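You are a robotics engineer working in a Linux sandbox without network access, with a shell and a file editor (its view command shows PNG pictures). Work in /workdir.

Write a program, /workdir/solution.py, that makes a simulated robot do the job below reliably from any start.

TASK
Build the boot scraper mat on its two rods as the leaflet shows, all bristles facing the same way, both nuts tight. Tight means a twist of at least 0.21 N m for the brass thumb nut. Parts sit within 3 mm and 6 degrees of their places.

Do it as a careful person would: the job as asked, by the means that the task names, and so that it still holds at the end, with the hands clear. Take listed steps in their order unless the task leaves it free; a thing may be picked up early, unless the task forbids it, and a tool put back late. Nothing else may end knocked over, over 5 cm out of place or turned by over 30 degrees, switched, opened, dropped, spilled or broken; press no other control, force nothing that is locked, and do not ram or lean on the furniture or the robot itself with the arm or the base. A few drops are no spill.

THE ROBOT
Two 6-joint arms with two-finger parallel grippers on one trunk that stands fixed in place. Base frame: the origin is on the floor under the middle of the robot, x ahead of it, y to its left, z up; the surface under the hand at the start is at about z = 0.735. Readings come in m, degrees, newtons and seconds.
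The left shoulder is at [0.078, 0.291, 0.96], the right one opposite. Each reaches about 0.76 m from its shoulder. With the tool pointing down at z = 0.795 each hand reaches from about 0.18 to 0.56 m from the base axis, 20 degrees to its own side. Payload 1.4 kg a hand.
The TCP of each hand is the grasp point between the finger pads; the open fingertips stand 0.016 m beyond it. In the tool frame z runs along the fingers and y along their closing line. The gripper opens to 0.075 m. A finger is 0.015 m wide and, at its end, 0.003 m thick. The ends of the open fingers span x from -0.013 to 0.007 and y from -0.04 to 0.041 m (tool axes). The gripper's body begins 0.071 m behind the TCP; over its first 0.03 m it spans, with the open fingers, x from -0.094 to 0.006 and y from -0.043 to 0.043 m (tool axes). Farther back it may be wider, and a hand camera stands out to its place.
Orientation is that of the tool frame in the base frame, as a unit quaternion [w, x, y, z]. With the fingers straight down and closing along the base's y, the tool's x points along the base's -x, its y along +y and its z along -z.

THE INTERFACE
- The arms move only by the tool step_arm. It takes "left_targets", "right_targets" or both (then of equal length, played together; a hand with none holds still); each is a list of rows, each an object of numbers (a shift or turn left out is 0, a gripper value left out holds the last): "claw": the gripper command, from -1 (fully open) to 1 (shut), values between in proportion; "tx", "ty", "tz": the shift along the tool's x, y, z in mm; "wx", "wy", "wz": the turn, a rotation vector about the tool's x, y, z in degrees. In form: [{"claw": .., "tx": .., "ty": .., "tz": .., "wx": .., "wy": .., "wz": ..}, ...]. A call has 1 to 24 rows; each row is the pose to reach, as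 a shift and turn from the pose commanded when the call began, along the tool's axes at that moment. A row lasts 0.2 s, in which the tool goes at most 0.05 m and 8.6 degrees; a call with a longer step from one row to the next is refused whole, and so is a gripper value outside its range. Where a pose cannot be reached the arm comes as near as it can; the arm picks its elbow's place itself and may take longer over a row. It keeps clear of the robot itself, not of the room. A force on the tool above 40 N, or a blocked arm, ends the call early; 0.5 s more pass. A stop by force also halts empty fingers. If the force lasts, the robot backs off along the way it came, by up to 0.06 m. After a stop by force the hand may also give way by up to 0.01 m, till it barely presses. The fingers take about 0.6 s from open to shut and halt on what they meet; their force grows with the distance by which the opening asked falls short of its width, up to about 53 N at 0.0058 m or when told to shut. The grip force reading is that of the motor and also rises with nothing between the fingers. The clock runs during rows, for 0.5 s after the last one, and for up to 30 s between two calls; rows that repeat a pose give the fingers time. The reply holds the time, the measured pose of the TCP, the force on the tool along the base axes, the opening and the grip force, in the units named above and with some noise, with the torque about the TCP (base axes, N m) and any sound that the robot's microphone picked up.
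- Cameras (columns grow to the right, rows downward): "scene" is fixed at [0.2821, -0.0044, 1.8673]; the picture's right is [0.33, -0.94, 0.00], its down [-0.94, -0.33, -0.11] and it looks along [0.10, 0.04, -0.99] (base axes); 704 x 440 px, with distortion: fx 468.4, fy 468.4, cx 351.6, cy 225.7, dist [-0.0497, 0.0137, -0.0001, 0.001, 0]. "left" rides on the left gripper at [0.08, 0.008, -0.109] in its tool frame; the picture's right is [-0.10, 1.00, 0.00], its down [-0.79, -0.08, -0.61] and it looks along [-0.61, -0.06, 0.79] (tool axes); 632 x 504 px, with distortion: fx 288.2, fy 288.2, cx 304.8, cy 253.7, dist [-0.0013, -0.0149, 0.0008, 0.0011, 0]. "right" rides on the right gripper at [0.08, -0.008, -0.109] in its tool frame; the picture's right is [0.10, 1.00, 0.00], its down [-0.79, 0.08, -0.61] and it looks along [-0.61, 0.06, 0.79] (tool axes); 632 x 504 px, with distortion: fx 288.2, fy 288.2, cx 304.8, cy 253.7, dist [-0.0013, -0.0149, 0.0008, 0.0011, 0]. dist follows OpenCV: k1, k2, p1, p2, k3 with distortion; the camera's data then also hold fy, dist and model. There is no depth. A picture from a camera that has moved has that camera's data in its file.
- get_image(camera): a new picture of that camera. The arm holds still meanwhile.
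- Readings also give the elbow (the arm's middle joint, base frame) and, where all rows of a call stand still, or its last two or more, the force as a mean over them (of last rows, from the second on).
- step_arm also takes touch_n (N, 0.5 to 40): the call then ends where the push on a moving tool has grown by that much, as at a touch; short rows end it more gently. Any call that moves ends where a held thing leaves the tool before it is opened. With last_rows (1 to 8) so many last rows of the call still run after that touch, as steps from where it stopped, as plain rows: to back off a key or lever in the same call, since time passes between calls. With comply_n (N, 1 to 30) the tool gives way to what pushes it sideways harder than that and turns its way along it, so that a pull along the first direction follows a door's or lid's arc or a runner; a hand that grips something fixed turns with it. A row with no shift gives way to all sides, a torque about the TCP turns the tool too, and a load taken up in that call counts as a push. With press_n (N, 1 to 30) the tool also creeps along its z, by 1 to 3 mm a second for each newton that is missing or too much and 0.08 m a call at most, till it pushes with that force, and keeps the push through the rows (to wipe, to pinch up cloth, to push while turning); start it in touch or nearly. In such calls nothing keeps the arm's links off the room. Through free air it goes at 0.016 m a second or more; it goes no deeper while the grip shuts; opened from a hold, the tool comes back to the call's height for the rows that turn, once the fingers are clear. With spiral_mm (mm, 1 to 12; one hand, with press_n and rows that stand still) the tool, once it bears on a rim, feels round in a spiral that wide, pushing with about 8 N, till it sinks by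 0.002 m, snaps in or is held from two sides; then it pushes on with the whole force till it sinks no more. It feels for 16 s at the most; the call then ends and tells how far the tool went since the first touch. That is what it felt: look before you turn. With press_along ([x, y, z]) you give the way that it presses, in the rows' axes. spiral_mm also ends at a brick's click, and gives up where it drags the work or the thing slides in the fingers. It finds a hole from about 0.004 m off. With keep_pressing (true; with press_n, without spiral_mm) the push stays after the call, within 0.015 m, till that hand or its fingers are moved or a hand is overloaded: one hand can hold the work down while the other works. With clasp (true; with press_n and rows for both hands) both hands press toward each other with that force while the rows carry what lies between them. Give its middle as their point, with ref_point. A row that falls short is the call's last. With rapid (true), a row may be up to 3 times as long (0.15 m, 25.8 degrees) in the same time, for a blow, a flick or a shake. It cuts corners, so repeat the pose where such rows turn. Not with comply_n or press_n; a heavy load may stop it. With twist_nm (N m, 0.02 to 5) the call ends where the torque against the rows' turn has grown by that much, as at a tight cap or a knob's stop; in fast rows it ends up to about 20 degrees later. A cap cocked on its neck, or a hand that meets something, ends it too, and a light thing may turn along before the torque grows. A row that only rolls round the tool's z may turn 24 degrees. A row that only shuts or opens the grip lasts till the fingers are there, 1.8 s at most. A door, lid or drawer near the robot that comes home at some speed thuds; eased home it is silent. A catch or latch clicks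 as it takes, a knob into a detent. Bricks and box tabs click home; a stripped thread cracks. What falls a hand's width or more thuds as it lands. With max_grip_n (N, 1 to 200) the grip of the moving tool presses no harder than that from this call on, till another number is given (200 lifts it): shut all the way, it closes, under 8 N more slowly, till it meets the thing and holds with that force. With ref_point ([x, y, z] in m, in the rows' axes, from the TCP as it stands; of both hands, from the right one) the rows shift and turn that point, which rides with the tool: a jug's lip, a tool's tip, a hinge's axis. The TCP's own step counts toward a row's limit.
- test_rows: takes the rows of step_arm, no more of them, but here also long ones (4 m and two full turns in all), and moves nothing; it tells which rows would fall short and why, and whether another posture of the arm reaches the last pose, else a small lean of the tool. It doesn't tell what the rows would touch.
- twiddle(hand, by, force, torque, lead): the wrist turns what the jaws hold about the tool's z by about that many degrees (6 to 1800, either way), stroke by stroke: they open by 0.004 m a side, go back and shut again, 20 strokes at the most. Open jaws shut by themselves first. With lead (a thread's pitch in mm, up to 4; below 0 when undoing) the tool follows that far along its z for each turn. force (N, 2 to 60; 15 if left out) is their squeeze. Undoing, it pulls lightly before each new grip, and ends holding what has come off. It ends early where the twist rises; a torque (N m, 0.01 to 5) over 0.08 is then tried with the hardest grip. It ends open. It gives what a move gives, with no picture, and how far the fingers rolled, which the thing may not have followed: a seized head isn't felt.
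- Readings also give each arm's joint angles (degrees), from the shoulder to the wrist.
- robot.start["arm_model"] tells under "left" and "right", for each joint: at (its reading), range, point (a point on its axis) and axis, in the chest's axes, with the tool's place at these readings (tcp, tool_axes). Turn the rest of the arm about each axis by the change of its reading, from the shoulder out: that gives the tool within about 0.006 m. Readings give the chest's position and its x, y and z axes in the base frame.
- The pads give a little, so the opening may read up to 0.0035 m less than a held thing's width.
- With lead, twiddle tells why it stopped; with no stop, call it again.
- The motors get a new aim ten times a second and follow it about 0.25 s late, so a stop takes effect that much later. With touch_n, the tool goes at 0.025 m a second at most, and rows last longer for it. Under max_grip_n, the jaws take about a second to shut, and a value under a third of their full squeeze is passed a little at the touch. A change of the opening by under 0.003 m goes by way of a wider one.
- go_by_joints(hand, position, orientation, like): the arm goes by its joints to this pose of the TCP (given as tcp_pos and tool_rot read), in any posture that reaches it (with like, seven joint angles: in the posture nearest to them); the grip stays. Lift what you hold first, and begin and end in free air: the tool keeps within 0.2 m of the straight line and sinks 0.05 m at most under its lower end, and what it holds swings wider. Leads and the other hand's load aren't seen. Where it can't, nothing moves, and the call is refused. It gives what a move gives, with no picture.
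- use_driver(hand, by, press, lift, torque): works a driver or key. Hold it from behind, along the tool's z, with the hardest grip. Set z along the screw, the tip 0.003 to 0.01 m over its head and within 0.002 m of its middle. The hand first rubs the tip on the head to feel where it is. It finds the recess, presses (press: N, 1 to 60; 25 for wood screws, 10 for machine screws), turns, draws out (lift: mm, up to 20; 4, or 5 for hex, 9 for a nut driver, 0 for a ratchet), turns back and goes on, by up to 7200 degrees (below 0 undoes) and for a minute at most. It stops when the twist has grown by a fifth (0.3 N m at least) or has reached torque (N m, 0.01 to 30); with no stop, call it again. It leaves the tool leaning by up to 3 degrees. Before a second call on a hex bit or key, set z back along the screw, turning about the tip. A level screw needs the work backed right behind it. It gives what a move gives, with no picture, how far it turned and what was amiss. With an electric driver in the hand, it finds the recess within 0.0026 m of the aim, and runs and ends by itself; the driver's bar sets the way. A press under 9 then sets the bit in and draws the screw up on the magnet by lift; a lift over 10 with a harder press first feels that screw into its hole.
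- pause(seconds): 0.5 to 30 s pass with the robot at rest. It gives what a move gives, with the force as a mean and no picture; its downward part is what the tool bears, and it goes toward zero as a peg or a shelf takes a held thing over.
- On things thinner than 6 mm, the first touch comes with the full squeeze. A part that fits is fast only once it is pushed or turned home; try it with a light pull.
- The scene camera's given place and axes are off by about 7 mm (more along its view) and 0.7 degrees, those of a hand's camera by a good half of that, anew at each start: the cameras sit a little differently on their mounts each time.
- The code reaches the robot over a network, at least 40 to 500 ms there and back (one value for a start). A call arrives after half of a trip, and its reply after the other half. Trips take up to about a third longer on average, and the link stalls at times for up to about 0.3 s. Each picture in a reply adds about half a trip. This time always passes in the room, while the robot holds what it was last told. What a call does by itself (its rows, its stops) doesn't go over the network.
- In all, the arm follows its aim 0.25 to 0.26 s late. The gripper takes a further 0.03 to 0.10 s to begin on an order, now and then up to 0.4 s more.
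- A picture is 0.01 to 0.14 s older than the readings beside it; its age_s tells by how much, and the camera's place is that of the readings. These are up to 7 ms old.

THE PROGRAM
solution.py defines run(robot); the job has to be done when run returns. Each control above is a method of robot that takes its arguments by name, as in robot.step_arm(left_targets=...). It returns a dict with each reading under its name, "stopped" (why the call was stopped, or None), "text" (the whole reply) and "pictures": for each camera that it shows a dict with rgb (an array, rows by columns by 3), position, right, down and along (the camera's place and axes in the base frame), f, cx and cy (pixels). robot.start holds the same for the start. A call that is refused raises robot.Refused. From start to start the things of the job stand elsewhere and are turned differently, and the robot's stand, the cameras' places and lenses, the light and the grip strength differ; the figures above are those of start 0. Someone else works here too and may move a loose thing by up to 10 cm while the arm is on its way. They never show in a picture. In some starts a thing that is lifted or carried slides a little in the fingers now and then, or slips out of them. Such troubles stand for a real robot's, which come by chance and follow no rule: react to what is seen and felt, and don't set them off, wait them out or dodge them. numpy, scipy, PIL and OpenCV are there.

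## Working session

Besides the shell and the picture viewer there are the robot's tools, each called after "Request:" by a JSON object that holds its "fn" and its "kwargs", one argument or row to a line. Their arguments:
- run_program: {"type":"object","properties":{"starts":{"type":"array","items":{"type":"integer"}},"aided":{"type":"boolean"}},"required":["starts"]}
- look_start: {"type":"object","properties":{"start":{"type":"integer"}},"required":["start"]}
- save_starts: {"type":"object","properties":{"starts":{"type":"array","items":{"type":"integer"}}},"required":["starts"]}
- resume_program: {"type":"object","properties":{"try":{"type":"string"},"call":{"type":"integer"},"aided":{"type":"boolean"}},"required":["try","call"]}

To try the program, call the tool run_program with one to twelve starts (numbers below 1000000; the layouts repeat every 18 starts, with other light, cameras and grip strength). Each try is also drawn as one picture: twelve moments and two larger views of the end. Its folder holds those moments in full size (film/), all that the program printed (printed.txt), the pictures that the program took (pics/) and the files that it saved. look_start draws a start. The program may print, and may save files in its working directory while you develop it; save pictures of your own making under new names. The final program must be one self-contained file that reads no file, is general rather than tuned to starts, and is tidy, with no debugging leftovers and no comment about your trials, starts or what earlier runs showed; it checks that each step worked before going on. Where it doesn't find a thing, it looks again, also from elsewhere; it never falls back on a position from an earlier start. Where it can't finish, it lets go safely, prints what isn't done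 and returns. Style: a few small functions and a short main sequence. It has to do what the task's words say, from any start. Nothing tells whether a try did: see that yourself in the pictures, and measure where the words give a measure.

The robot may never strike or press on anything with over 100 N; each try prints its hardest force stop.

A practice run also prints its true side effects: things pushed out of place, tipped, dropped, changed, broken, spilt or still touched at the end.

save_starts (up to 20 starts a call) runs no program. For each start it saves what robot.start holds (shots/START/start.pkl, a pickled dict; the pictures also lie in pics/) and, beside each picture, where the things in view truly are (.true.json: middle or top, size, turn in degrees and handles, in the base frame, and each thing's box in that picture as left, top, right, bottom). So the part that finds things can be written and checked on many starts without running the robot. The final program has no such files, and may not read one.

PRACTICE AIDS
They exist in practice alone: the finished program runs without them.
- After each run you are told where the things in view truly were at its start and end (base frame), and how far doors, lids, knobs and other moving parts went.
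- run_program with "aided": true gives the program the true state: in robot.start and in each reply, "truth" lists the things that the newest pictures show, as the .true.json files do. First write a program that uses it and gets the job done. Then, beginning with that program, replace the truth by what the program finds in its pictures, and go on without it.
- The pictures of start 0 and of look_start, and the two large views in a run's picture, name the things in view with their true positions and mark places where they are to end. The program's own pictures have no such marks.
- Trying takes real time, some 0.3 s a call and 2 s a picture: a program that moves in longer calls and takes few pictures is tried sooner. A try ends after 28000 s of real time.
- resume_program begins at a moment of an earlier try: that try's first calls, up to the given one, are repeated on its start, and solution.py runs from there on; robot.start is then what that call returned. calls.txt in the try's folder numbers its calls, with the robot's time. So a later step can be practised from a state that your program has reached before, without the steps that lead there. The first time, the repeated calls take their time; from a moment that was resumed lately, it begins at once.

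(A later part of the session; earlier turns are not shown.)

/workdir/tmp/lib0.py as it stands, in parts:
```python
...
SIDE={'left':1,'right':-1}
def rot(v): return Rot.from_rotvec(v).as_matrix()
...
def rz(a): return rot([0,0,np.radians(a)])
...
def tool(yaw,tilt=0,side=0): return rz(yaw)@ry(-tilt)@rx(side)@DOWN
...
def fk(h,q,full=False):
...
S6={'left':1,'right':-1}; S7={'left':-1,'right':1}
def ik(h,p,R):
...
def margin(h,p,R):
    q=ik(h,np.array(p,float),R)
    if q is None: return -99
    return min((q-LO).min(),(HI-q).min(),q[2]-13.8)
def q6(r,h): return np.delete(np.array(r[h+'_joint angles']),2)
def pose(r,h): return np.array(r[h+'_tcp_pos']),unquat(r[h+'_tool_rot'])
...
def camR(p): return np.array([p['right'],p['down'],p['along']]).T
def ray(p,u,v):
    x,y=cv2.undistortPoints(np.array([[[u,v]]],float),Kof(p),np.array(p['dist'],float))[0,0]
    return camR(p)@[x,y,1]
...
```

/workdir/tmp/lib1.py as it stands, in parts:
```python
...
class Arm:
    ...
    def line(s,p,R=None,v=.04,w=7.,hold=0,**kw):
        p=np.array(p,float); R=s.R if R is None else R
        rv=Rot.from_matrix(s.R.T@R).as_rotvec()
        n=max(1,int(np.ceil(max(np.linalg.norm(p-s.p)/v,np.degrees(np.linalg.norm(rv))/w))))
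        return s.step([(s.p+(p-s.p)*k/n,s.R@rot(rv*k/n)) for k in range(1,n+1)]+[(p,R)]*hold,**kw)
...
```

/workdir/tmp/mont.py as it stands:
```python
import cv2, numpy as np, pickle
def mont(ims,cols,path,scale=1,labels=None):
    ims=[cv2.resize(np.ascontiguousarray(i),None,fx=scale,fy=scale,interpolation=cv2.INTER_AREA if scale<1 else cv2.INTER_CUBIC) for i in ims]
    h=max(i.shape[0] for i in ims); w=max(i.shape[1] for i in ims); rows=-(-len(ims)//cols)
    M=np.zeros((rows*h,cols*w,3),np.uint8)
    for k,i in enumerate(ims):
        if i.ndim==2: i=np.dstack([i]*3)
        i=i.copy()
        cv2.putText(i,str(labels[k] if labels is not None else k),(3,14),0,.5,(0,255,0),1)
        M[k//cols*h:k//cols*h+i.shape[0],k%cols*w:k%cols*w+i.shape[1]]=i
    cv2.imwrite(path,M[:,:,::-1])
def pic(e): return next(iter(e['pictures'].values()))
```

View /workdir/tmp/a.png

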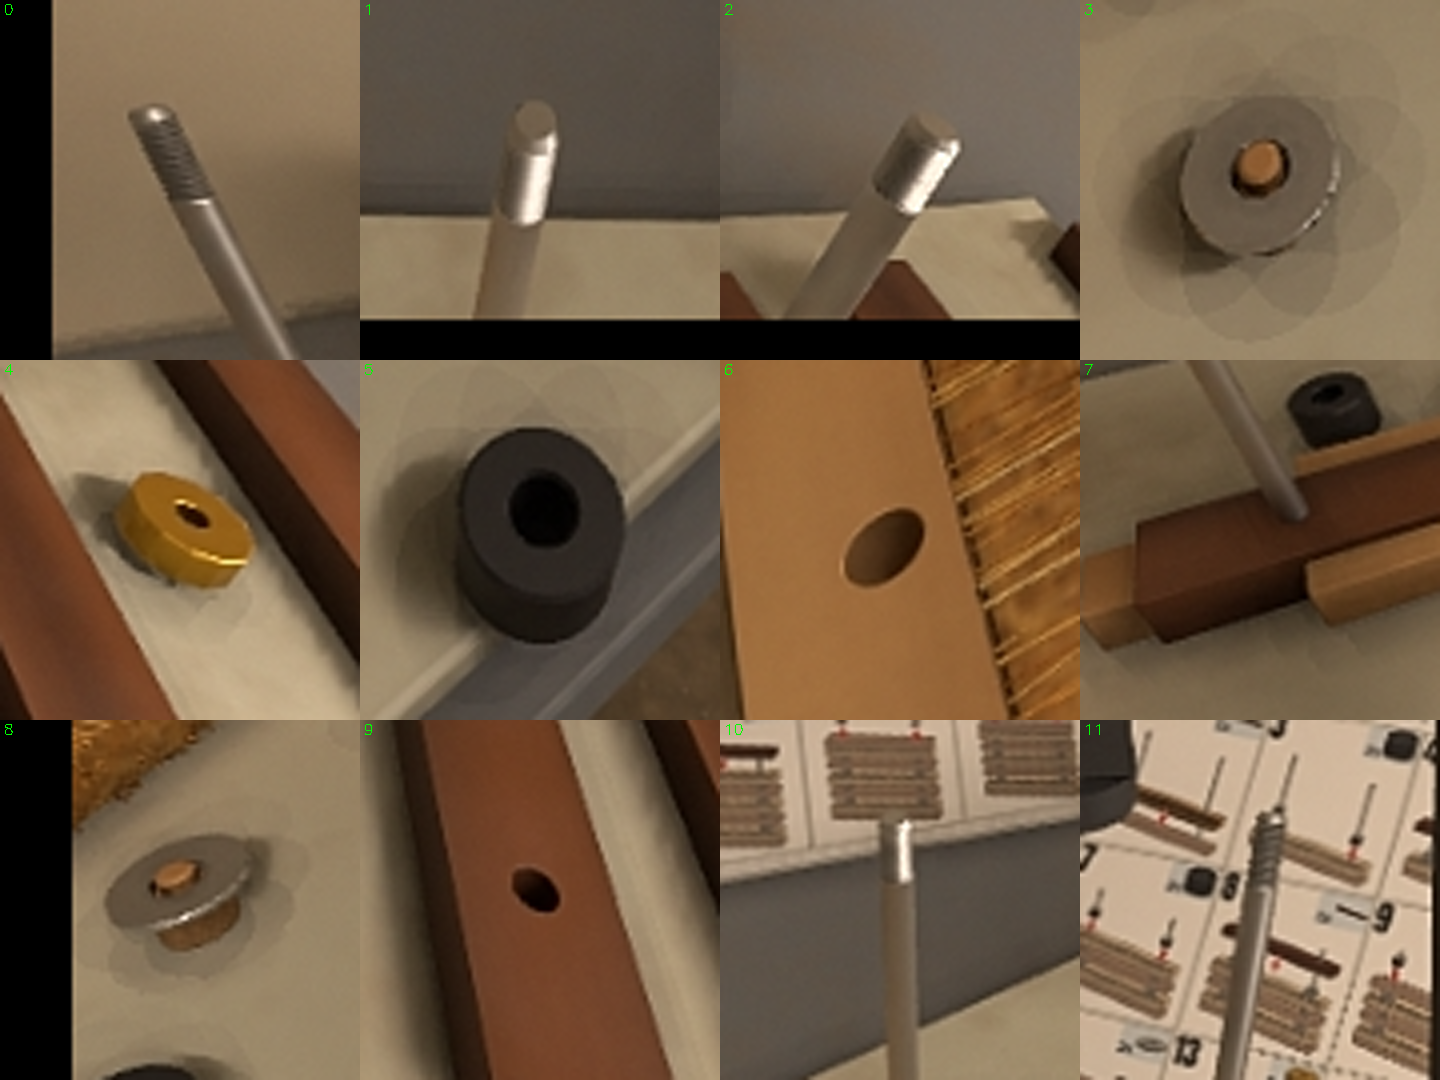

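```bash
cd /workdir; cat > tmp/pnp.py <<'EOF'
import sys; sys.path.insert(0,'tmp')
from lib0 import *
from mont import *
from scipy.optimize import least_squares
from scipy.ndimage import map_coordinates
def proj(p,C,R,X):
    Y=(np.asarray(X)-C)@R; z=np.maximum(Y[...,2],1e-3); x=Y[...,0]/z; y=Y[...,1]/z
    k1,k2,p1,p2,k3=p['dist']; r2=np.minimum(x*x+y*y,3.); f=1+r2*(k1+r2*(k2+r2*k3))
    return np.stack([p['f']*(x*f+2*p1*x*y+p2*(r2+2*x*x))+p['cx'],p['fy']*(y*f+p1*(r2+2*y*y)+2*p2*x*y)+p['cy']],-1)
TH=np.linspace(0,2*np.pi,36,endpoint=False); CIRC=np.c_[np.cos(TH),np.sin(TH),0*TH]
def cyl(c,r,h): return np.r_[c+CIRC*r+[0,0,h/2],c+CIRC*r-[0,0,h/2]]
def boxpts(t):
    s=np.array(t['size'])/2; P=np.array([[a,b,c] for a in np.linspace(-1,1,7) for b in(-1,1) for c in(-1,1)])*s
    return P@rz(t['yaw']).T+t['centre']
def coarse(e):
    p=pic(e); C0=np.array(p['position']); R0=camR(p); H,W=p['rgb'].shape[:2]
    T=[t for t in e['truth'] if 'box' in t]
    def res(x):
        C=C0+x[:3]; R=rot(x[3:])@R0; o=[]
        for t in T:
            P=cyl(np.array(t['centre']),.012,t['size'][2]) if t['size'][0]<.1 else boxpts(t)
            uv=proj(p,C,R,P); b=np.r_[uv.min(0),uv.max(0)]; B=np.array(t['box'],float)
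            ok=(B>[1,1,-9,-9])&(B<[999,999,W-2,H-2])
            o.append((b-B)*ok*(1 if t['size'][0]<.1 else .3))
        return np.r_[np.concatenate(o) if o else [],x[:3]*50,x[3:]*10]
    x=least_squares(res,np.zeros(6),loss='soft_l1',f_scale=3).x
    x=least_squares(res,x,loss='cauchy',f_scale=1).x
    return C0+x[:3],rot(x[3:])@R0,len(T)
if __name__=='__main__':
    L=pickle.load(open(sys.argv[1]+'/log.pkl','rb'))
    for i,e in enumerate(L):
        if e['tag']!='cal': continue
        C,R,n=coarse(e); p=pic(e)
        if n>6: print(i,e['h'],n,np.round((C-p['position'])*1e3),np.round(np.degrees(Rot.from_matrix(R@camR(p).T).as_rotvec()),1),q6(e['read'],e['h']).round())
EOF
python3 tmp/pnp.py runs/004_start0
```

```text
(no output)
```

```bash
cd /workdir; python3 -c "
import sys; sys.path.insert(0,'tmp')
from mont import *
L=pickle.load(open('runs/004_start0/log.pkl','rb'))
print(L[17]['truth'][:3], len(L[17]['truth']), list(pic(L[17])))
print(pic(L[17]).get('truth'))
"; ls runs/004_start0/pics | head -20
```

```text
[{'name': 'coir bristle bar', 'centre': [0.441, 0.174, 0.758], 'size': [0.27, 0.046, 0.022], 'yaw': 0.0, 'tilt': 0, 'foot_top_z': [0.747, 0.769]}, {'name': 'black spacer', 'centre': [0.369, -0.096, 0.755], 'size': [0.024, 0.023, 0.016], 'yaw': -55.0, 'tilt': 0, 'foot_top_z': [0.747, 0.763]}, {'name': 'black spacer', 'centre': [0.405, -0.018, 0.755], 'size': [0.024, 0.023, 0.016], 'yaw': 128.0, 'tilt': 0, 'foot_top_z': [0.747, 0.763]}] 16 ['position', 'right', 'down', 'along', 'f', 'cx', 'cy', 'fy', 'dist', 'model', 'age_s', 'rgb']
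None
000_left.json
000_left.png
000_right.json
000_right.png
000_scene.json
000_scene.png
006_scene.json
006_scene.png
008_left.json
008_left.png
011_left.json
011_left.png
013_left.json
013_left.png
016_left.json
016_left.png
018_left.json
018_left.png
020_left.json
020_left.png
```

```bash
cd /workdir; cat > tmp/pnp2.py <<'EOF'
import sys; sys.path.insert(0,'tmp')
from pnp import *
def blobs(rgb):
    f=cv2.GaussianBlur(rgb.astype(np.float32),(0,0),.8)
    m=((f.max(2)<70)&(f[...,0]<1.35*f[...,2]+6)).astype(np.uint8)
    m=cv2.morphologyEx(m,cv2.MORPH_OPEN,np.ones((5,5),np.uint8))
    n,lab,st,cen=cv2.connectedComponentsWithStats(m)
    return np.array([cen[i] for i in range(1,n) if 60<st[i,4]<3000 and st[i,4]>.6*st[i,2]*st[i,3] and .5<st[i,2]/st[i,3]<2]).reshape(-1,2)
def gripmask(L,h):
    S=np.array([pic(e)['rgb'].max(2) for e in L if e['h']==h and e['tag']=='cal'])
    m=(np.percentile(S,80,axis=0)<95).astype(np.uint8)
    return cv2.dilate(m,np.ones((13,13),np.uint8))>0
def sil_cyl(c,r,h,C):
    d=(C-c)[:2]; far=CIRC[:,:2]@d<r
    P=c+CIRC*r+np.where(far[:,None],1,-1)*[0,0,h/2]
    T=np.c_[-CIRC[:,1],CIRC[:,0],0*TH]
    return P,T,np.where(far,1,.4)
def box_top(c,s,yaw,C,n=20):
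    R=rz(yaw); P=[];T=[]
    for ax in (0,1):
        for sg in (-1,1):
            nrm=R[:,ax]*sg; t=R[:,1-ax]; m=c+nrm*s[ax]/2+[0,0,s[2]/2]
            if (C-m)@nrm>0: continue
            k=n if s[1-ax]>.1 else 5
            P+=[m+t*s[1-ax]*u for u in np.linspace(-.42,.42,k)]; T+=[t]*k
    return np.array(P).reshape(-1,3),np.array(T).reshape(-1,3),np.ones(len(P))
def search(p,img,C,R,P,T,span,mask):
    uv=proj(p,C,R,P); t=proj(p,C,R,P+T*1e-4)-uv; t/=np.linalg.norm(t,axis=1)[:,None]+1e-12; n=np.c_[-t[:,1],t[:,0]]
    s=np.arange(-span-1,span+1.01,.5); G=uv[:,None]+n[:,None]*s[None,:,None]
    V=cv2.remap(img,G[...,0].astype('f4'),G[...,1].astype('f4'),cv2.INTER_CUBIC)
    g=np.linalg.norm(V[:,2:]-V[:,:-2],axis=2); k=g[:,1:-1].argmax(1)+1; i=np.arange(len(k))
    a,b,c=g[i,k-1],g[i,k],g[i,k+1]; off=s[k+1]+.25*(a-c)/np.minimum(a-2*b+c,-1e-6)
    H,W=img.shape[:2]; ok=(uv[:,0]>span+2)&(uv[:,0]<W-span-3)&(uv[:,1]>span+2)&(uv[:,1]<H-span-3)&(((P-C)@R)[:,2]>.02)
    ok&=~mask[np.clip(uv[:,1],0,H-1).astype(int),np.clip(uv[:,0],0,W-1).astype(int)]&(b>8)&(np.abs(off)<span)
    return uv+n*off[:,None],n,ok
def solve(e,mask,board=None):
    p=pic(e); C0=np.array(p['position']); R0=camR(p); B=blobs(p['rgb'])
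    S=np.array([t['centre'] for t in e['truth'] if 'spacer' in t['name']])
    if len(B)<3: return None
    best=(0,None); rng=np.random.default_rng(0)
    for w in rng.normal(0,.045,(4000,3)):
        d=np.linalg.norm(proj(p,C0,rot(w)@R0,S)[:,None]-B,axis=2).min(1); sc=np.exp(-(d/7)**2).sum()-(w@w)*10
        if sc>best[0]: best=(sc,w)
    x=np.r_[0,0,0,best[1]]
    for th in (12,6,3):
        D=np.linalg.norm(proj(p,C0+x[:3],rot(x[3:])@R0,S)[:,None]-B,axis=2); ok=D.min(1)<th; j=D.argmin(1)
        if ok.sum()<3: return None
        x=least_squares(lambda x:np.r_[(proj(p,C0+x[:3],rot(x[3:])@R0,S[ok])-B[j[ok]]).ravel(),x[:3]*40],x).x
    img=cv2.GaussianBlur(p['rgb'].astype('f4'),(0,0),.6)
    for span in (4,3,2):
        C=C0+x[:3]; R=rot(x[3:])@R0
        M=[sil_cyl(c,.012,.016,C) for c in S]+[box_top(np.array(t['centre']),t['size'],t['yaw'],C) for t in e['truth'] if 'slat' in t['name'] and t['tilt']==0 and t['yaw']==0]
        if board is not None: M.append(box_top(*board,C,40))
        P,T,Wt=[np.concatenate(a) for a in zip(*M)]
        q,n,k=search(p,img,C,R,P,T,span,mask)
        r=least_squares(lambda x:((proj(p,C0+x[:3],rot(x[3:])@R0,P[k])-q[k])*n[k]).sum(1)*Wt[k],x,loss='cauchy',f_scale=.5,x_scale=[1,1,1,4,4,4]); x=r.x
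    cov=np.linalg.inv(r.jac.T@r.jac+1e-9*np.eye(6))
    return C0+x[:3],rot(x[3:])@R0,ok.sum(),np.median(np.abs(r.fun)),cov
if __name__=='__main__':
    L=pickle.load(open(sys.argv[1]+'/log.pkl','rb')); out={}
    masks={h:gripmask(L,h) for h in SIDE}
    for i,e in enumerate(L):
        if e['tag']!='cal': continue
        o=solve(e,masks[e['h']]); p=pic(e)
        if o is None: continue
        C,R,n,m,cov=o; out[i]=o
        print(i,e['h'][0],n,round(m,2),np.round((C-p['position'])*1e3),np.round(np.degrees(Rot.from_matrix(R@camR(p).T).as_rotvec()),1),q6(e['read'],e['h']).round())
    pickle.dump(out,open(sys.argv[1]+'/poses.pkl','wb'))
EOF
python3 tmp/pnp2.py runs/004_start0; python3 tmp/pnp2.py runs/004_start3 | cut -c1-60
```

```text
1 l 6 0.17 [-11.  -2.   3.] [ 0.8 -2.4  2.2] [ 61.  16.  66.  78.  92. -25.]
2 l 3 0.14 [-11.  -6.  -1.] [ 0.9 -1.7  2.4] [48. 15. 78. 54. 90. 10.]
1 l 6 0.19 [-8. -8. -6.] [-0.8  2.6  3.9] [ 61.  16.  66.  7
2 l 6 0.17 [  0. -11.  -1.] [-1.8  2.8  3. ] [48. 15. 78. 54
3 l 3 0.21 [10. -8.  4.] [-2.9  2.   2.8] [26. 29. 48. 68. 9
4 l 3 0.19 [ -1. -12.  -4.] [-2.2  2.6  3.1] [ 43.  41.  34.
5 l 5 0.21 [  2. -12.  -1.] [-2.   2.4  3.2] [32. 10. 73. 68
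6 l 6 0.21 [ 8. -6. -1.] [-3.2  0.9  3.3] [ 40.  -5.  94.  6
7 l 6 0.21 [  3. -10.  -1.] [-1.6  2.4  3.5] [38. 16. 68. 72
8 l 5 0.22 [  1. -12.   0.] [-2.   2.6  3.2] [29.  2. 86. 61
9 l 7 0.15 [10. -6. -0.] [-2.3  1.4  3.9] [35. 11. 76. 71. 9
10 l 4 0.16 [-8. -9. -4.] [-0.8  3.2  3.6] [ 55.  22.  65.  
11 l 6 0.21 [ -5. -10.  -2.] [-1.6  3.   3.1] [ 56.   4.  79
12 l 5 0.19 [  5. -11.   2.] [-2.4  2.3  3. ] [24. 12. 78. 5
13 l 5 0.26 [ -6. -11.  -3.] [-1.9  2.8  3.3] [ 27.  -4.  98
14 l 5 0.18 [ 9. -5.  2.] [-3.1  1.4  3.2] [ 36. -18. 106.  
15 l 5 0.2 [ 5. -8. -4.] [-0.5  2.1  4.5] [60. 29. 79. 60. 9
16 l 5 0.29 [ 2. -9. -6.] [-1.3  1.4  4.3] [45. 25. 98. 47. 
17 l 6 0.22 [12. -2. -3.] [-1.8  1.8  4. ] [ 60.  39.  64.  
18 l 4 0.22 [10. -3. -3.] [-1.5  1.7  4. ] [ 51.  17. 100.  
19 l 7 0.28 [  0. -11.  -4.] [-1.3  2.2  3.9] [ 45.  15. 100
20 l 4 0.18 [ 4. -8. -6.] [-1.2  2.2  4.1] [ 68.  38.  69.  
21 l 6 0.26 [ 8. -4. -3.] [-1.9  1.5  3.8] [ 64.  17. 103.  
22 l 4 0.27 [ 5. -8. -8.] [-0.8  1.3  4.8] [65. 48. 64. 64. 
23 l 4 0.26 [  1. -10.  -3.] [-1.1  1.9  4. ] [ 40.  17. 113
26 r 5 0.26 [-3. -4. -6.] [-0.   0.6  0.7] [57. 26. 58. 77. 
27 r 4 0.19 [-5. -4. -5.] [-0.1  0.8  1.2] [ 50.  26.  59.  
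28 r 5 0.21 [-3. -4. -5.] [-0.1  0.7  1.2] [ 49.  19.  71.  
30 r 3 0.23 [ -5.  -5. -12.] [-0.4  0.1  1. ] [ 56.  45.  28
31 r 5 0.2 [-2. -5. -4.] [0.3 0.7 0.9] [ 41.  24.  62.  69. 
32 r 5 0.24 [ 0. -4. -4.] [-0.1  0.8  0.6] [ 52.  24.  58.  
33 r 5 0.29 [ 0. -2. -2.] [ 0.6 -0.3  0.8] [ 16. -12.  95.  
34 r 3 0.25 [ 3. -6.  0.] [0.2 1.4 1. ] [ 39.  27.  52.  71.
35 r 6 0.19 [-2. -5. -4.] [-0.   0.4  0.9] [44.  6. 85. 58. 
36 r 5 0.22 [ 1. -2. -3.] [0.1 0.4 0.5] [ 48.  11.  72.  79.
37 r 8 0.22 [-6. -3. -3.] [0.6 0.6 1. ] [38. 17. 70. 72. 97.
38 r 6 0.26 [ 2.  0. -1.] [ 0.6 -0.2  0.7] [ 27. -11. 100.  
39 r 4 0.31 [-2. -6. -6.] [-0.3  1.   0.4] [ 63.  18. 113.  
40 r 7 0.33 [-2. -5. -5.] [-0.   0.6  0.8] [52. 20. 98. 44. 
41 r 3 0.3 [ 2. -8. -1.] [1.  1.6 0.5] [ 54.  19. 120.  29. 
42 r 5 0.32 [-0. -6. -5.] [-0.   0.9  0. ] [54. 49. 58. 70. 
43 r 3 0.36 [ 6.  3. -1.] [-0.2  2.4 -1. ] [57. 39. 77. 65. 
44 r 6 0.29 [-4. -5. -3.] [0.6 0.7 0.5] [ 46.   6. 128.  40.
45 r 5 0.38 [-1. -7. -6.] [0.  0.9 0.5] [ 54.  32. 100.  32.
46 r 4 0.37 [-3. -5. -4.] [0.5 0.6 0.5] [45. 34. 82. 58. 84.
47 r 8 0.26 [ 0. -6. -4.] [0.4 0.7 0.3] [45. 18. 97. 54. 92.
48 r 5 0.29 [-1. -3. -3.] [0.3 0.3 0.6] [ 37.  -1. 134.  31.Traceback (most recent call last):
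  File "/workdir/tmp/pnp2.py", line 64, in <module>
    o=solve(e,masks[e['h']]); p=pic(e)
  File "/workdir/tmp/pnp2.py", line 46, in solve
    D=np.linalg.norm(proj(p,C0+x[:3],rot(x[3:])@R0,S)[:,None]-B,axis=2); ok=D.min(1)<th; j=D.argmin(1)
                                     ~~~^^^^^^^
  File "/workdir/tmp/lib0.py", line 5, in rot
    def rot(v): return Rot.from_rotvec(v).as_matrix()
                       ~~~~~~~~~~~~~~~^^^
  File "scipy/spatial/transform/_rotation.pyx", line 1280, in scipy.spatial.transform._rotation.Rotation.from_rotvec
ValueError: Expected `rot_vec` to have shape (3,) or (N, 3), got (1,)
```

```bash
cd /workdir; sed -i 's/best=(0,None)/best=(-9,np.zeros(3))/' tmp/pnp2.py; python3 tmp/pnp2.py runs/004_start0 | wc -l
cat > tmp/fitk.py <<'EOF'
import sys; sys.path.insert(0,'tmp')
from pnp import *
np.set_printoptions(suppress=True,linewidth=160)
def grav(h,q):
    p,R,P,Rs=fk(h,q,True)
    ax=[np.array([0,0,-SIDE[h]]),Rs[1][:,1],Rs[2][:,1],Rs[3][:,1],Rs[4][:,2]*S6[h],Rs[5][:,2]*S7[h]]
    o=[P[0],P[0],P[1],P[2],P[3],P[3]]
    ms=[(1,(P[0]+P[1])/2,1.47),(2,(P[1]+P[2])/2,.98),(3,(P[2]+P[3])/2,.47),(4,P[3],.4),(5,P[3]+R[:,2]*.07,.7)]
    return np.array([sum(np.cross(c-o[j],[0,0,-9.8*m])@ax[j] for k,c,m in ms if k>=j) for j in range(6)])
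def load(run):
    L=pickle.load(open(run+'/log.pkl','rb')); O=pickle.load(open(run+'/poses.pkl','rb')); D={'left':[],'right':[]}
    for i,(C,R,n,m,cov) in O.items():
        e=L[i]; h=e['h']
        if n<4: continue
        q=ik(h,*pose(e['read'],h)); qc=ik(h,*e['cmd']); qp=ik(h,*L[i-1]['cmd'])
        p,Rt=pose(e['read'],h); c=pic(e)
        D[h].append(dict(i=i,q=q,g=grav(h,q),dirn=np.sign(qc-qp),lag=qc-q,C=C,R=R,cov=cov,C0=np.array(c['position']),R0=camR(c),tc=Rt.T@(c['position']-p),Rc=Rt.T@camR(c)))
    return D
def fit(h,D,terms):
    tc=np.mean([d['tc'] for d in D],0); Rc=Rot.from_matrix([d['Rc'] for d in D]).mean().as_matrix()
    def err(x,d):
        dq=x[:6].copy()
        for k,t in enumerate(terms): dq+=x[12+6*k:18+6*k]*(np.sign(d['g'])*(np.abs(d['g'])>1e-3) if t=='sg' else d[t])
        p,R=fk(h,d['q']+dq); C=p+R@(tc+x[6:9]*1e-3); Rr=R@rot(np.radians(x[9:12]))@Rc
        return np.r_[C-d['C'],Rot.from_matrix(Rr@d['R'].T).as_rotvec()]
    Ws=[np.linalg.cholesky(np.linalg.inv(d['cov']*1+np.diag([.0003**2]*3+[.001**2]*3))).T for d in D]
    r=least_squares(lambda x:np.r_[np.concatenate([W@err(x,d) for W,d in zip(Ws,D)]),x[:6]/4,x[6:9]/3,x[9:12]/.4,x[12:]/.5],np.zeros(12+6*len(terms)),loss='soft_l1',f_scale=2)
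    E=np.array([err(r.x,d) for d in D])
    print(h,len(D),terms,'cost',round(r.cost),'rms mm',(np.sqrt((E[:,:3]**2).mean(0))*1e3).round(1),'deg',np.degrees(np.sqrt((E[:,3:]**2).mean(0))).round(2))
    print('   ',*r.x.reshape(-1,6).round(2))
if __name__=='__main__':
  for run in sys.argv[1:]:
    D=load(run)
    for h in D:
        for terms in ([],['g'],['dirn'],['g','dirn'],['sg','dirn']): fit(h,D[h],terms)
EOF
python3 tmp/fitk.py runs/004_start0 runs/004_start3
```

```text
33
left 16 [] cost 163 rms mm [4.3 3.4 6. ] deg [0.7  0.76 0.23]
    [ 0.88  0.6   0.31 -0.89  2.64  2.2 ] [ 4.14 -0.45 -6.02 -0.36 -0.52  0.  ]
left 16 ['g'] cost 144 rms mm [4.2 3.7 5.7] deg [0.71 0.76 0.22]
    [ 0.95 -0.48  1.33 -0.9   2.8   2.26] [ 3.46 -0.84 -4.66 -0.31 -0.41  0.02] [-0.    0.08 -0.15  0.24  0.2   0.  ]
left 16 ['dirn'] cost 130 rms mm [4.1 3.7 6. ] deg [0.72 0.74 0.2 ]
    [ 0.98  0.27  0.23 -0.58  2.64  2.27] [ 3.94 -0.37 -3.53 -0.44 -0.49  0.  ] [-0.13  0.18  0.14  0.04 -0.09 -0.08]
left 16 ['g', 'dirn'] cost 115 rms mm [4.  3.8 5.6] deg [0.73 0.73 0.2 ]
    [ 1.06 -0.7   0.96 -0.59  2.81  2.34] [ 3.58 -0.14 -3.38 -0.3  -0.36 -0.01] [-0.    0.1  -0.13  0.16 -0.44 -0.  ] [-0.13  0.05  0.12  0.03 -0.14 -0.08]
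left 16 ['sg', 'dirn'] cost 130 rms mm [4.1 3.7 6. ] deg [0.72 0.74 0.2 ]
    [ 0.98  0.27  0.23 -0.58  2.64  2.27] [ 3.94 -0.37 -3.59 -0.45 -0.49  0.  ] [ 0.    0.    0.   -0.01 -0.01  0.  ] [-0.13  0.18  0.14  0.04 -0.1  -0.08]
right 14 [] cost 81 rms mm [0.7 1.1 1. ] deg [0.2  0.16 0.15]
    [-1.    0.42 -0.8   1.9  -1.48 -4.55] [-2.4   5.4  -2.38 -0.11 -0.48 -0.2 ]
right 14 ['g'] cost 67 rms mm [0.6 1.1 1. ] deg [0.23 0.12 0.16]
    [-0.98  0.31 -0.46  1.82 -1.56 -4.55] [-2.22  5.07 -1.41  0.01 -0.53 -0.19] [ 0.    0.   -0.09  0.72  0.3   0.  ]
right 14 ['dirn'] cost 55 rms mm [0.9 0.9 0.8] deg [0.14 0.12 0.1 ]
    [-0.88  0.58 -0.62  1.66 -1.38 -4.45] [-2.79  5.07 -3.92 -0.2  -0.58 -0.19] [-0.12  0.13  0.17  0.14 -0.12 -0.01]
right 14 ['g', 'dirn'] cost 45 rms mm [0.7 0.8 0.8] deg [0.17 0.09 0.11]
    [-0.85  0.48 -0.11  1.64 -1.43 -4.44] [-2.59  4.82 -2.88 -0.11 -0.58 -0.18] [-0.    0.   -0.13  0.58 -0.05  0.  ] [-0.11  0.12  0.14  0.11 -0.13 -0.  ]
right 14 ['sg', 'dirn'] cost 53 rms mm [0.9 0.9 0.8] deg [0.15 0.11 0.1 ]
    [-0.85  0.56 -0.67  1.68 -1.39 -4.44] [-2.73  4.9  -3.58 -0.17 -0.59 -0.18] [-0.    0.01 -0.01  0.06 -0.02 -0.  ] [-0.13  0.13  0.17  0.13 -0.14 -0.02]
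left 21 [] cost 167 rms mm [1.3 1.  1.6] deg [0.18 0.15 0.15]
    [-0.52 -0.06  0.84 -0.22 -1.21  4.01] [-8.48  0.03  4.38  0.22  0.   -0.05]
left 21 ['g'] cost 112 rms mm [0.9 0.7 1. ] deg [0.16 0.13 0.15]
    [-0.42 -1.29  1.34 -0.17 -1.05  4.11] [-9.76 -0.32  6.07  0.25  0.07 -0.04] [-0.    0.1  -0.04  0.18  0.94  0.  ]
left 21 ['dirn'] cost 133 rms mm [1.5 0.7 1.6] deg [0.15 0.13 0.09]
    [-0.48 -0.11  0.88 -0.19 -1.23  4.04] [-8.69  0.47  4.88  0.22 -0.05 -0.07] [-0.12  0.02 -0.04 -0.04 -0.1  -0.  ]
left 21 ['g', 'dirn'] cost 81 rms mm [1.  0.5 0.8] deg [0.15 0.1  0.09]
    [-0.38 -1.33  1.59 -0.21 -1.08  4.14] [-9.63  0.09  5.85  0.25 -0.01 -0.05] [ 0.    0.11 -0.1   0.3   0.73 -0.  ] [-0.12 -0.07 -0.01 -0.01 -0.09 -0.03]
left 21 ['sg', 'dirn'] cost 132 rms mm [1.4 0.7 1.6] deg [0.15 0.13 0.09]
    [-0.48 -0.13  0.82 -0.1  -1.22  4.05] [-8.67  0.44  5.24  0.22 -0.07 -0.07] [ 0.   -0.    0.01 -0.    0.05 -0.  ] [-0.12  0.03 -0.03 -0.04 -0.06 -0.  ]
right 18 [] cost 143 rms mm [1.9 1.3 2.3] deg [0.25 0.21 0.21]
    [-0.32  0.29  0.05 -0.1  -1.44 -0.85] [ 4.62 -2.69  1.24  0.39 -0.12  0.08]
right 18 ['g'] cost 113 rms mm [1.5 0.9 1.7] deg [0.21 0.15 0.2 ]
    [-0.12 -0.99  1.26 -0.28 -1.11 -0.68] [ 2.87 -3.04  2.32  0.18 -0.05  0.09] [ 0.    0.11 -0.14  0.4   0.85  0.  ]
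right 18 ['dirn'] cost 109 rms mm [1.8 1.1 2.2] deg [0.19 0.2  0.13]
    [-0.26  0.2   0.29 -0.23 -1.35 -0.83] [ 3.97 -2.76  0.89  0.34 -0.08  0.08] [-0.13  0.07  0.04  0.08 -0.06 -0.08]
right 18 ['g', 'dirn'] cost 83 rms mm [1.4 0.8 1.5] deg [0.18 0.14 0.12]
    [-0.04 -1.02  1.44 -0.4  -1.04 -0.63] [ 2.45 -3.27  1.82  0.14 -0.04  0.1 ] [ 0.    0.11 -0.16  0.42  0.66  0.  ] [-0.13  0.02  0.05  0.05 -0.08 -0.1 ]
right 18 ['sg', 'dirn'] cost 109 rms mm [1.7 1.1 2.2] deg [0.19 0.2  0.13]
    [-0.25  0.18  0.26 -0.18 -1.34 -0.82] [ 3.9  -2.81  1.15  0.34 -0.1   0.08] [ 0.    0.    0.   -0.    0.03  0.  ] [-0.13  0.07  0.05  0.08 -0.06 -0.08]
```

```bash
cd /workdir; cat > tmp/geo.py <<'EOF'
import sys; sys.path.insert(0,'tmp')
from pnp2 import *
L=pickle.load(open('runs/004_start0/log.pkl','rb')); O=pickle.load(open('runs/004_start0/poses.pkl','rb'))
def tri(obs):
    A=np.zeros((3,3)); b=np.zeros(3); D=[]
    for i,u,v in obs:
        p=pic(L[i]); C,R=O[i][:2]; d=R@camR(p).T@ray(p,u,v); d/=np.linalg.norm(d); M=np.eye(3)-np.outer(d,d); A+=M; b+=M@C; D.append((M,C))
    X=np.linalg.solve(A,b); return X.round(4),[round(np.linalg.norm(M@(X-C))*1e3,1) for M,C in D]
def ortho(i,z,x0,x1,y0,y1,s=.0004):
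    p=pic(L[i]); C,R=O[i][:2]
    X,Y=np.meshgrid(np.arange(x1,x0,-s),np.arange(y1,y0,-s),indexing='ij')
    uv=proj(p,C,R,np.dstack([X,Y,0*X+z])).astype('f4'); im=cv2.remap(p['rgb'],uv[...,0],uv[...,1],cv2.INTER_CUBIC)
    for x in np.arange(np.ceil(x0*50)/50,x1,.02):
        r=int(round((x1-x)/s)); cv2.line(im,(0,r),(12,r),(0,255,255)); cv2.putText(im,'%.2f'%x,(14,r+4),0,.35,(0,255,255))
    for y in np.arange(np.ceil(y0*50)/50,y1,.02):
        c=int(round((y1-y)/s)); cv2.line(im,(c,0),(c,12),(0,255,255)); cv2.putText(im,'%.2f'%y,(c-14,24),0,.35,(0,255,255))
    return im
if __name__=='__main__':
    print(sorted(O))
    print(tri([(5,360,183),(8,353,192),(15,607,415)]))
    mont([ortho(i,.765,.42,.55,-.2,.14,.00045) for i in (5,8,17,19,1,9)],2,'tmp/a.png',1)
EOF
python3 tmp/geo.py
```

```text
[1, 2, 5, 7, 8, 11, 13, 15, 16, 17, 18, 19, 20, 21, 22, 23, 24, 26, 32, 33, 36, 37, 38, 39, 40, 41, 42, 43, 44, 45, 46, 47, 48]
(array([0.473 , 0.0606, 0.9605]), [np.float64(2.6), np.float64(4.4), np.float64(1.9)])Traceback (most recent call last):
  File "/workdir/tmp/geo.py", line 21, in <module>
    mont([ortho(i,.765,.42,.55,-.2,.14,.00045) for i in (5,8,17,19,1,9)],2,'tmp/a.png',1)
          ~~~~~^^^^^^^^^^^^^^^^^^^^^^^^^^^^^^^
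  File "/workdir/tmp/geo.py", line 10, in ortho
    p=pic(L[i]); C,R=O[i][:2]
                     ~^^^
KeyError: 9
```

View /workdir/tmp/a.png

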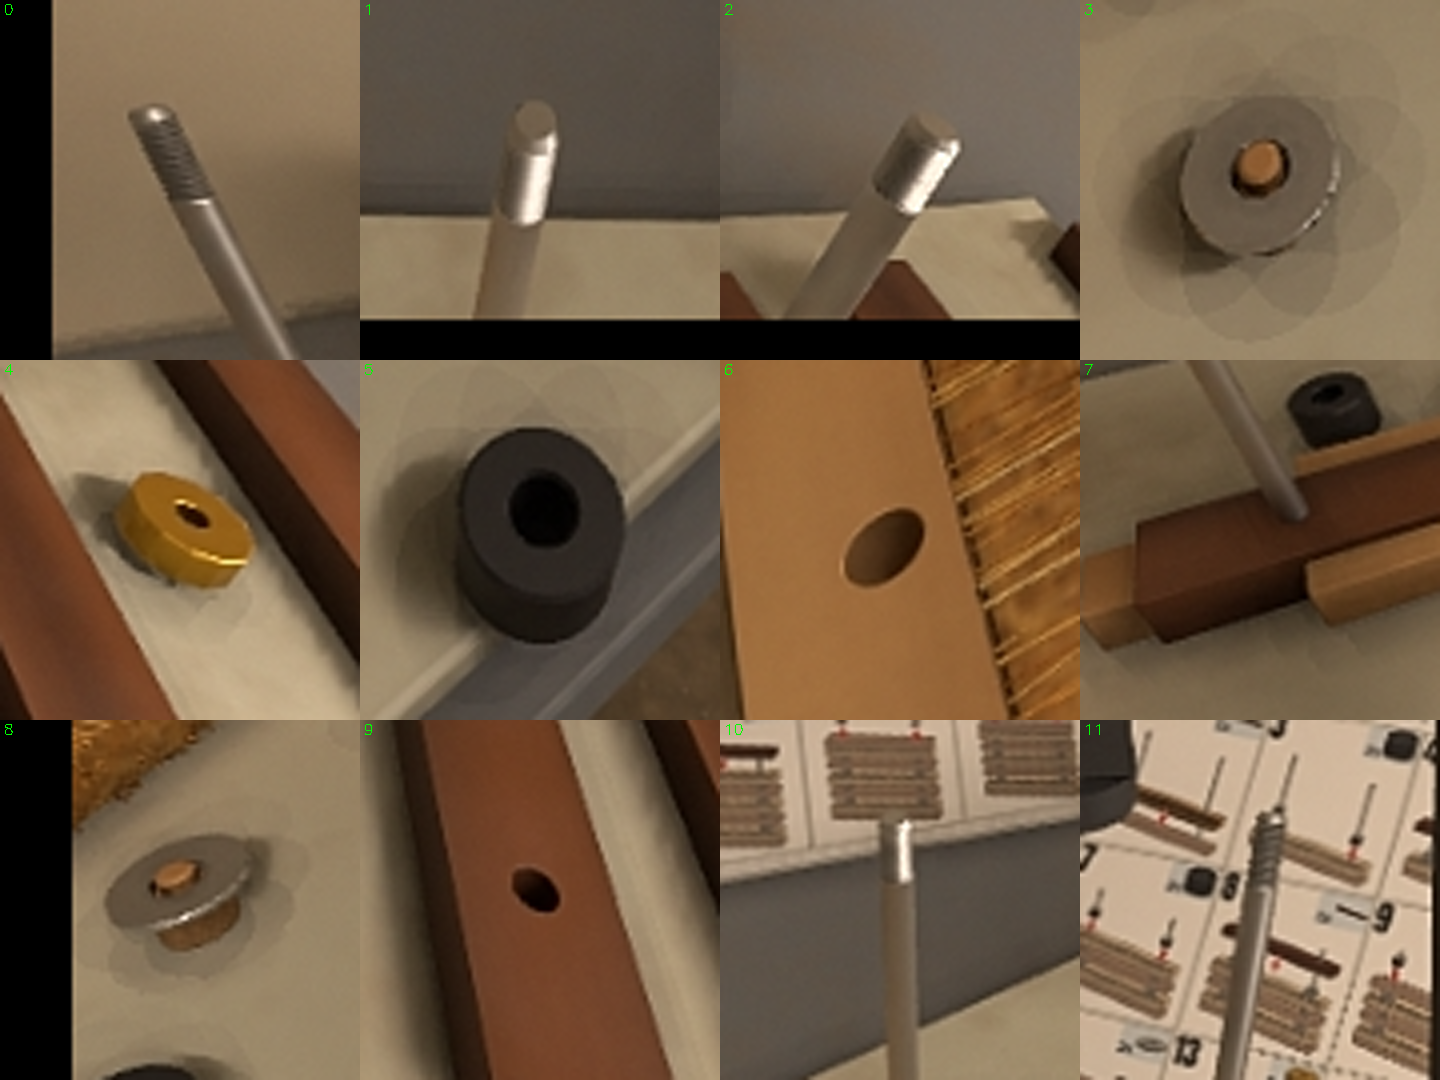

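```bash
cd /workdir; sed -i 's/(5,8,17,19,1,9)/(5,8,17,19,1,37)/' tmp/geo.py; python3 tmp/geo.py
```

```text
[1, 2, 5, 7, 8, 11, 13, 15, 16, 17, 18, 19, 20, 21, 22, 23, 24, 26, 32, 33, 36, 37, 38, 39, 40, 41, 42, 43, 44, 45, 46, 47, 48]
(array([0.473 , 0.0606, 0.9605]), [np.float64(2.6), np.float64(4.4), np.float64(1.9)])
```

View /workdir/tmp/a.png

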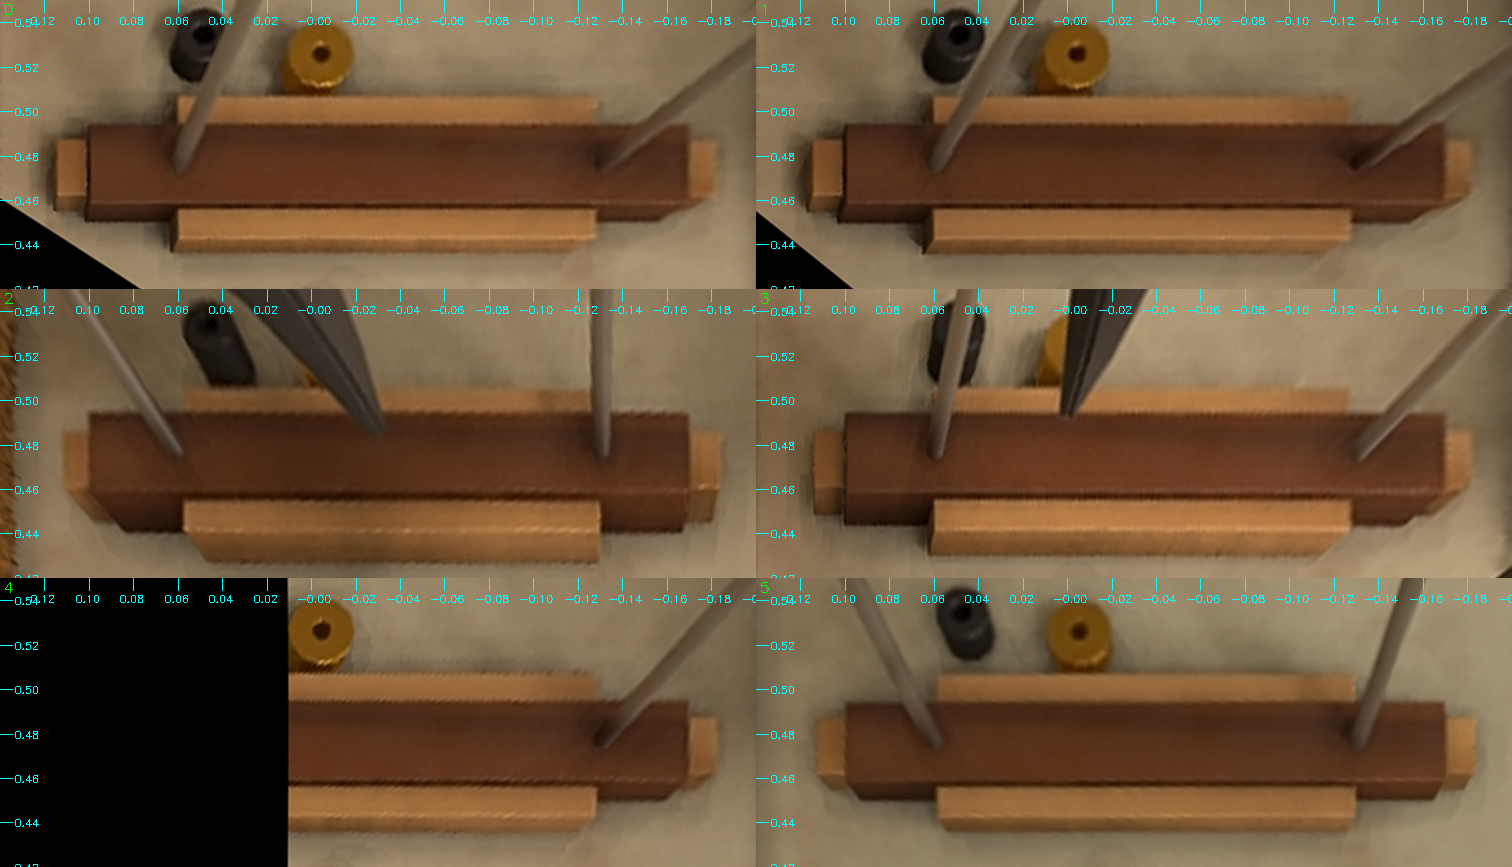

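```bash
cd /workdir; cat > tmp/reach.py <<'EOF'
import sys; sys.path.insert(0,'tmp')
from lib0 import *
OFF={0:(0,0),1:(0,.05),2:(.05,0),3:(.1,0),4:(0,-.05),5:(0,-.15),6:(.05,-.05),7:(-.1,-.05),10:(-.05,0),12:(-.05,-.1),13:(-.05,-.05),15:(.05,-.15),17:(.1,.05)}
for k,(dx,dy) in OFF.items():
    c=np.array([.4765+dx,-.035+dy,.99]); print('layout',k,c[:2].round(3))
    for h in SIDE:
        for yaw in (90,-90):
            o=[]
            for s in (0,.03,.06,.12):
                ok=[t for t in range(-40,51,5) if margin(h,c+[0,s*SIDE[h],0],tool(yaw,t))>4]
                o.append(f'{s}:{(min(ok),max(ok)) if ok else None}')
            if any('(' in a for a in o): print('   top',h,yaw,*o)
    for y in (.095,-.095):
        for h in SIDE:
            p=c+[0,y,-.02]; a=np.degrees(np.arctan2(p[1]-.3*SIDE[h],p[0]-.06))
            ok=[t for t in range(0,91,3) if margin(h,p,tool(a,t))>4]
            print('   rod',y,h,(min(ok),max(ok)) if ok else None,end='')
    print()
EOF
python3 tmp/reach.py
```

```text
layout 0 [ 0.476 -0.035]
   top left 90 0:None 0.03:None 0.06:(-40, -25) 0.12:(-40, -15)
   top left -90 0:(40, 50) 0.03:(35, 50) 0.06:(35, 50) 0.12:(30, 50)
   top right 90 0:(30, 50) 0.03:(30, 50) 0.06:(25, 50) 0.12:(25, 50)
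   top right -90 0:(-40, -20) 0.03:(-40, -15) 0.06:(-40, -15) 0.12:(-40, -15)
   rod 0.095 left (15, 90)   rod 0.095 right (30, 90)   rod -0.095 left (39, 90)   rod -0.095 right (12, 90)
layout 1 [0.476 0.015]
   top left 90 0:None 0.03:(-40, -15) 0.06:(-40, -15) 0.12:(-40, -15)
   top left -90 0:(35, 50) 0.03:(30, 50) 0.06:(30, 50) 0.12:(25, 50)
   top right 90 0:(35, 50) 0.03:(35, 50) 0.06:(30, 50) 0.12:(25, 50)
   top right -90 0:None 0.03:None 0.06:(-40, -15) 0.12:(-40, -15)
   rod 0.095 left (12, 90)   rod 0.095 right (36, 90)   rod -0.095 left (33, 90)   rod -0.095 right (15, 90)
layout 2 [ 0.526 -0.035]
   top left 90 0:None 0.03:None 0.06:(-40, -30) 0.12:(-40, -30)
   top left -90 0:None 0.03:(50, 50) 0.06:(50, 50) 0.12:(45, 50)
   top right 90 0:(50, 50) 0.03:(45, 50) 0.06:(45, 50) 0.12:None
   top right -90 0:(-40, -30) 0.03:(-40, -30) 0.06:(-40, -30) 0.12:(-40, -35)
   rod 0.095 left (24, 90)   rod 0.095 right (39, 90)   rod -0.095 left (48, 90)   rod -0.095 right (18, 90)
layout 3 [ 0.576 -0.035]
   rod 0.095 left (33, 90)   rod 0.095 right (45, 90)   rod -0.095 left (57, 90)   rod -0.095 right (27, 90)
layout 4 [ 0.476 -0.085]
   top left 90 0:None 0.03:None 0.06:None 0.12:(-40, -20)
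   top left -90 0:(45, 50) 0.03:(45, 50) 0.06:(40, 50) 0.12:(30, 50)
   top right 90 0:(30, 50) 0.03:(25, 50) 0.06:(25, 50) 0.12:(30, 50)
   top right -90 0:(-40, -15) 0.03:(-40, -15) 0.06:(-40, -15) 0.12:(-40, -15)
   rod 0.095 left (21, 90)   rod 0.095 right (24, 90)   rod -0.095 left (48, 90)   rod -0.095 right (9, 90)
layout 5 [ 0.476 -0.185]
   top left -90 0:None 0.03:None 0.06:None 0.12:(45, 50)
   top right 90 0:(30, 50) 0.03:(40, 40) 0.06:None 0.12:None
   top right -90 0:(-40, -15) 0.03:(-40, -15) 0.06:None 0.12:None
   rod 0.095 left (33, 90)   rod 0.095 right (12, 90)   rod -0.095 left (66, 90)   rod -0.095 right (6, 90)
layout 6 [ 0.526 -0.085]
   top left 90 0:None 0.03:None 0.06:None 0.12:(-40, -30)
   top left -90 0:None 0.03:None 0.06:None 0.12:(50, 50)
   top right 90 0:(45, 50) 0.03:(45, 50) 0.06:(50, 50) 0.12:None
   top right -90 0:(-40, -30) 0.03:(-40, -30) 0.06:(-40, -35) 0.12:None
   rod 0.095 left (30, 90)   rod 0.095 right (33, 90)   rod -0.095 left (54, 90)   rod -0.095 right (15, 90)
layout 7 [ 0.376 -0.085]
   top left -90 0:(25, 50) 0.03:(20, 50) 0.06:(20, 50) 0.12:(10, 50)
   top right 90 0:(5, 50) 0.03:(5, 50) 0.06:(0, 50) 0.12:(-10, 50)
   top right -90 0:(-40, -15) 0.03:(-40, -5) 0.06:(-40, 5) 0.12:(-40, 10)
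   rod 0.095 left (9, 90)   rod 0.095 right (9, 90)   rod -0.095 left (36, 90)   rod -0.095 right (0, 87)
layout 10 [ 0.426 -0.035]
   top left 90 0:None 0.03:None 0.06:None 0.12:(-40, -5)
   top left -90 0:(30, 50) 0.03:(25, 50) 0.06:(20, 50) 0.12:(15, 50)
   top right 90 0:(20, 50) 0.03:(15, 50) 0.06:(15, 50) 0.12:(10, 50)
   top right -90 0:(-40, -35) 0.03:(-40, -15) 0.06:(-40, -5) 0.12:(-40, 0)
   rod 0.095 left (9, 90)   rod 0.095 right (21, 90)   rod -0.095 left (33, 90)   rod -0.095 right (6, 90)
layout 12 [ 0.426 -0.135]
   top left -90 0:(45, 50) 0.03:(40, 50) 0.06:(35, 50) 0.12:(25, 50)
   top right 90 0:(10, 50) 0.03:(10, 50) 0.06:(5, 50) 0.12:(-5, 40)
   top right -90 0:(-40, 0) 0.03:(-40, 0) 0.06:(-40, 0) 0.12:(-40, 5)
   rod 0.095 left (18, 90)   rod 0.095 right (12, 90)   rod -0.095 left (51, 90)   rod -0.095 right (0, 90)
layout 13 [ 0.426 -0.085]
   top left 90 0:None 0.03:None 0.06:None 0.12:(-40, -35)
   top left -90 0:(35, 50) 0.03:(30, 50) 0.06:(25, 50) 0.12:(20, 50)
   top right 90 0:(15, 50) 0.03:(10, 50) 0.06:(10, 50) 0.12:(5, 50)
   top right -90 0:(-40, -5) 0.03:(-40, -5) 0.06:(-40, 0) 0.12:(-40, 0)
   rod 0.095 left (15, 90)   rod 0.095 right (15, 90)   rod -0.095 left (42, 90)   rod -0.095 right (3, 90)
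layout 15 [ 0.526 -0.185]
   rod 0.095 left (42, 90)   rod 0.095 right (21, 90)   rod -0.095 left (78, 90)   rod -0.095 right (12, 90)
layout 17 [0.576 0.015]
   rod 0.095 left (30, 90)   rod 0.095 right (54, 90)   rod -0.095 left (48, 90)   rod -0.095 right (33, 90)
```

```bash
cd /workdir; cat > tmp/fr.py <<'EOF'
import sys; sys.path.insert(0,'tmp')
from fitk import *
for run in sys.argv[1:]:
    L=pickle.load(open(run+'/log.pkl','rb'))
    for h in SIDE:
        E=[e for e in L if e['h']==h and e['tag']=='cal']
        qc=np.array([ik(h,*e['cmd']) for e in E]); q=np.array([ik(h,*pose(e['read'],h)) for e in E]); qj=np.array([q6(e['read'],h) for e in E])
        d=np.diff(qc,axis=0); lag=(qc-q)[1:]; g=np.array([grav(h,a) for a in q[1:]])
        print(run,h,'q noise',(q-qj).std(0).round(2))
        for j in range(6):
            k=np.abs(d[:,j])>2; A=np.c_[np.sign(d[k,j]),np.ones(k.sum())]; x=np.linalg.lstsq(A,lag[k,j],rcond=None)[0]
            print('  j',j,x.round(2),(lag[k,j]-A@x).std().round(2),end=';')
        print()
EOF
python3 tmp/fr.py runs/004_start0 runs/004_start3
python3 -c "
import sys; sys.path.insert(0,'tmp')
from mont import *
a=cv2.imread('shots/5/pics/000_scene.png')[:,:,::-1][:220,130:480]; b=cv2.imread('shots/4/pics/000_scene.png')[:,:,::-1][:220,20:370]
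c=cv2.imread('shots/12/pics/000_scene.png')[:,:,::-1][:220,100:450]; d=cv2.imread('shots/7/pics/000_scene.png')[:,:,::-1][:220,170:520]
mont([a,b,c,d],2,'tmp/a.png',2.2)
"
```

```text
runs/004_start0 left q noise [0.04 0.06 0.11 0.08 0.07 0.06]
  j 0 [ 0.14 -0.02] 0.17;  j 1 [0.58 0.  ] 0.29;  j 2 [ 0.41 -0.  ] 0.42;  j 3 [ 0.28 -0.03] 0.26;  j 4 [ 0.26 -0.06] 0.21;  j 5 [ 0.3  -0.06] 0.16;
runs/004_start0 right q noise [0.04 0.07 0.1  0.09 0.07 0.06]
  j 0 [ 0.11 -0.02] 0.17;  j 1 [0.51 0.05] 0.4;  j 2 [ 0.41 -0.15] 0.35;  j 3 [0.33 0.08] 0.23;  j 4 [ 0.28 -0.03] 0.17;  j 5 [0.43 0.01] 0.16;
runs/004_start3 left q noise [0.04 0.06 0.08 0.08 0.06 0.05]
  j 0 [ 0.2  -0.03] 0.14;  j 1 [0.54 0.12] 0.31;  j 2 [0.42 0.  ] 0.61;  j 3 [0.23 0.09] 0.37;  j 4 [0.31 0.01] 0.16;  j 5 [ 0.27 -0.01] 0.16;
runs/004_start3 right q noise [0.04 0.07 0.1  0.09 0.06 0.06]
  j 0 [ 0.19 -0.05] 0.09;  j 1 [0.65 0.11] 0.41;  j 2 [ 0.65 -0.27] 0.57;  j 3 [0.29 0.09] 0.36;  j 4 [ 0.39 -0.03] 0.09;  j 5 [0.21 0.02] 0.15;
```

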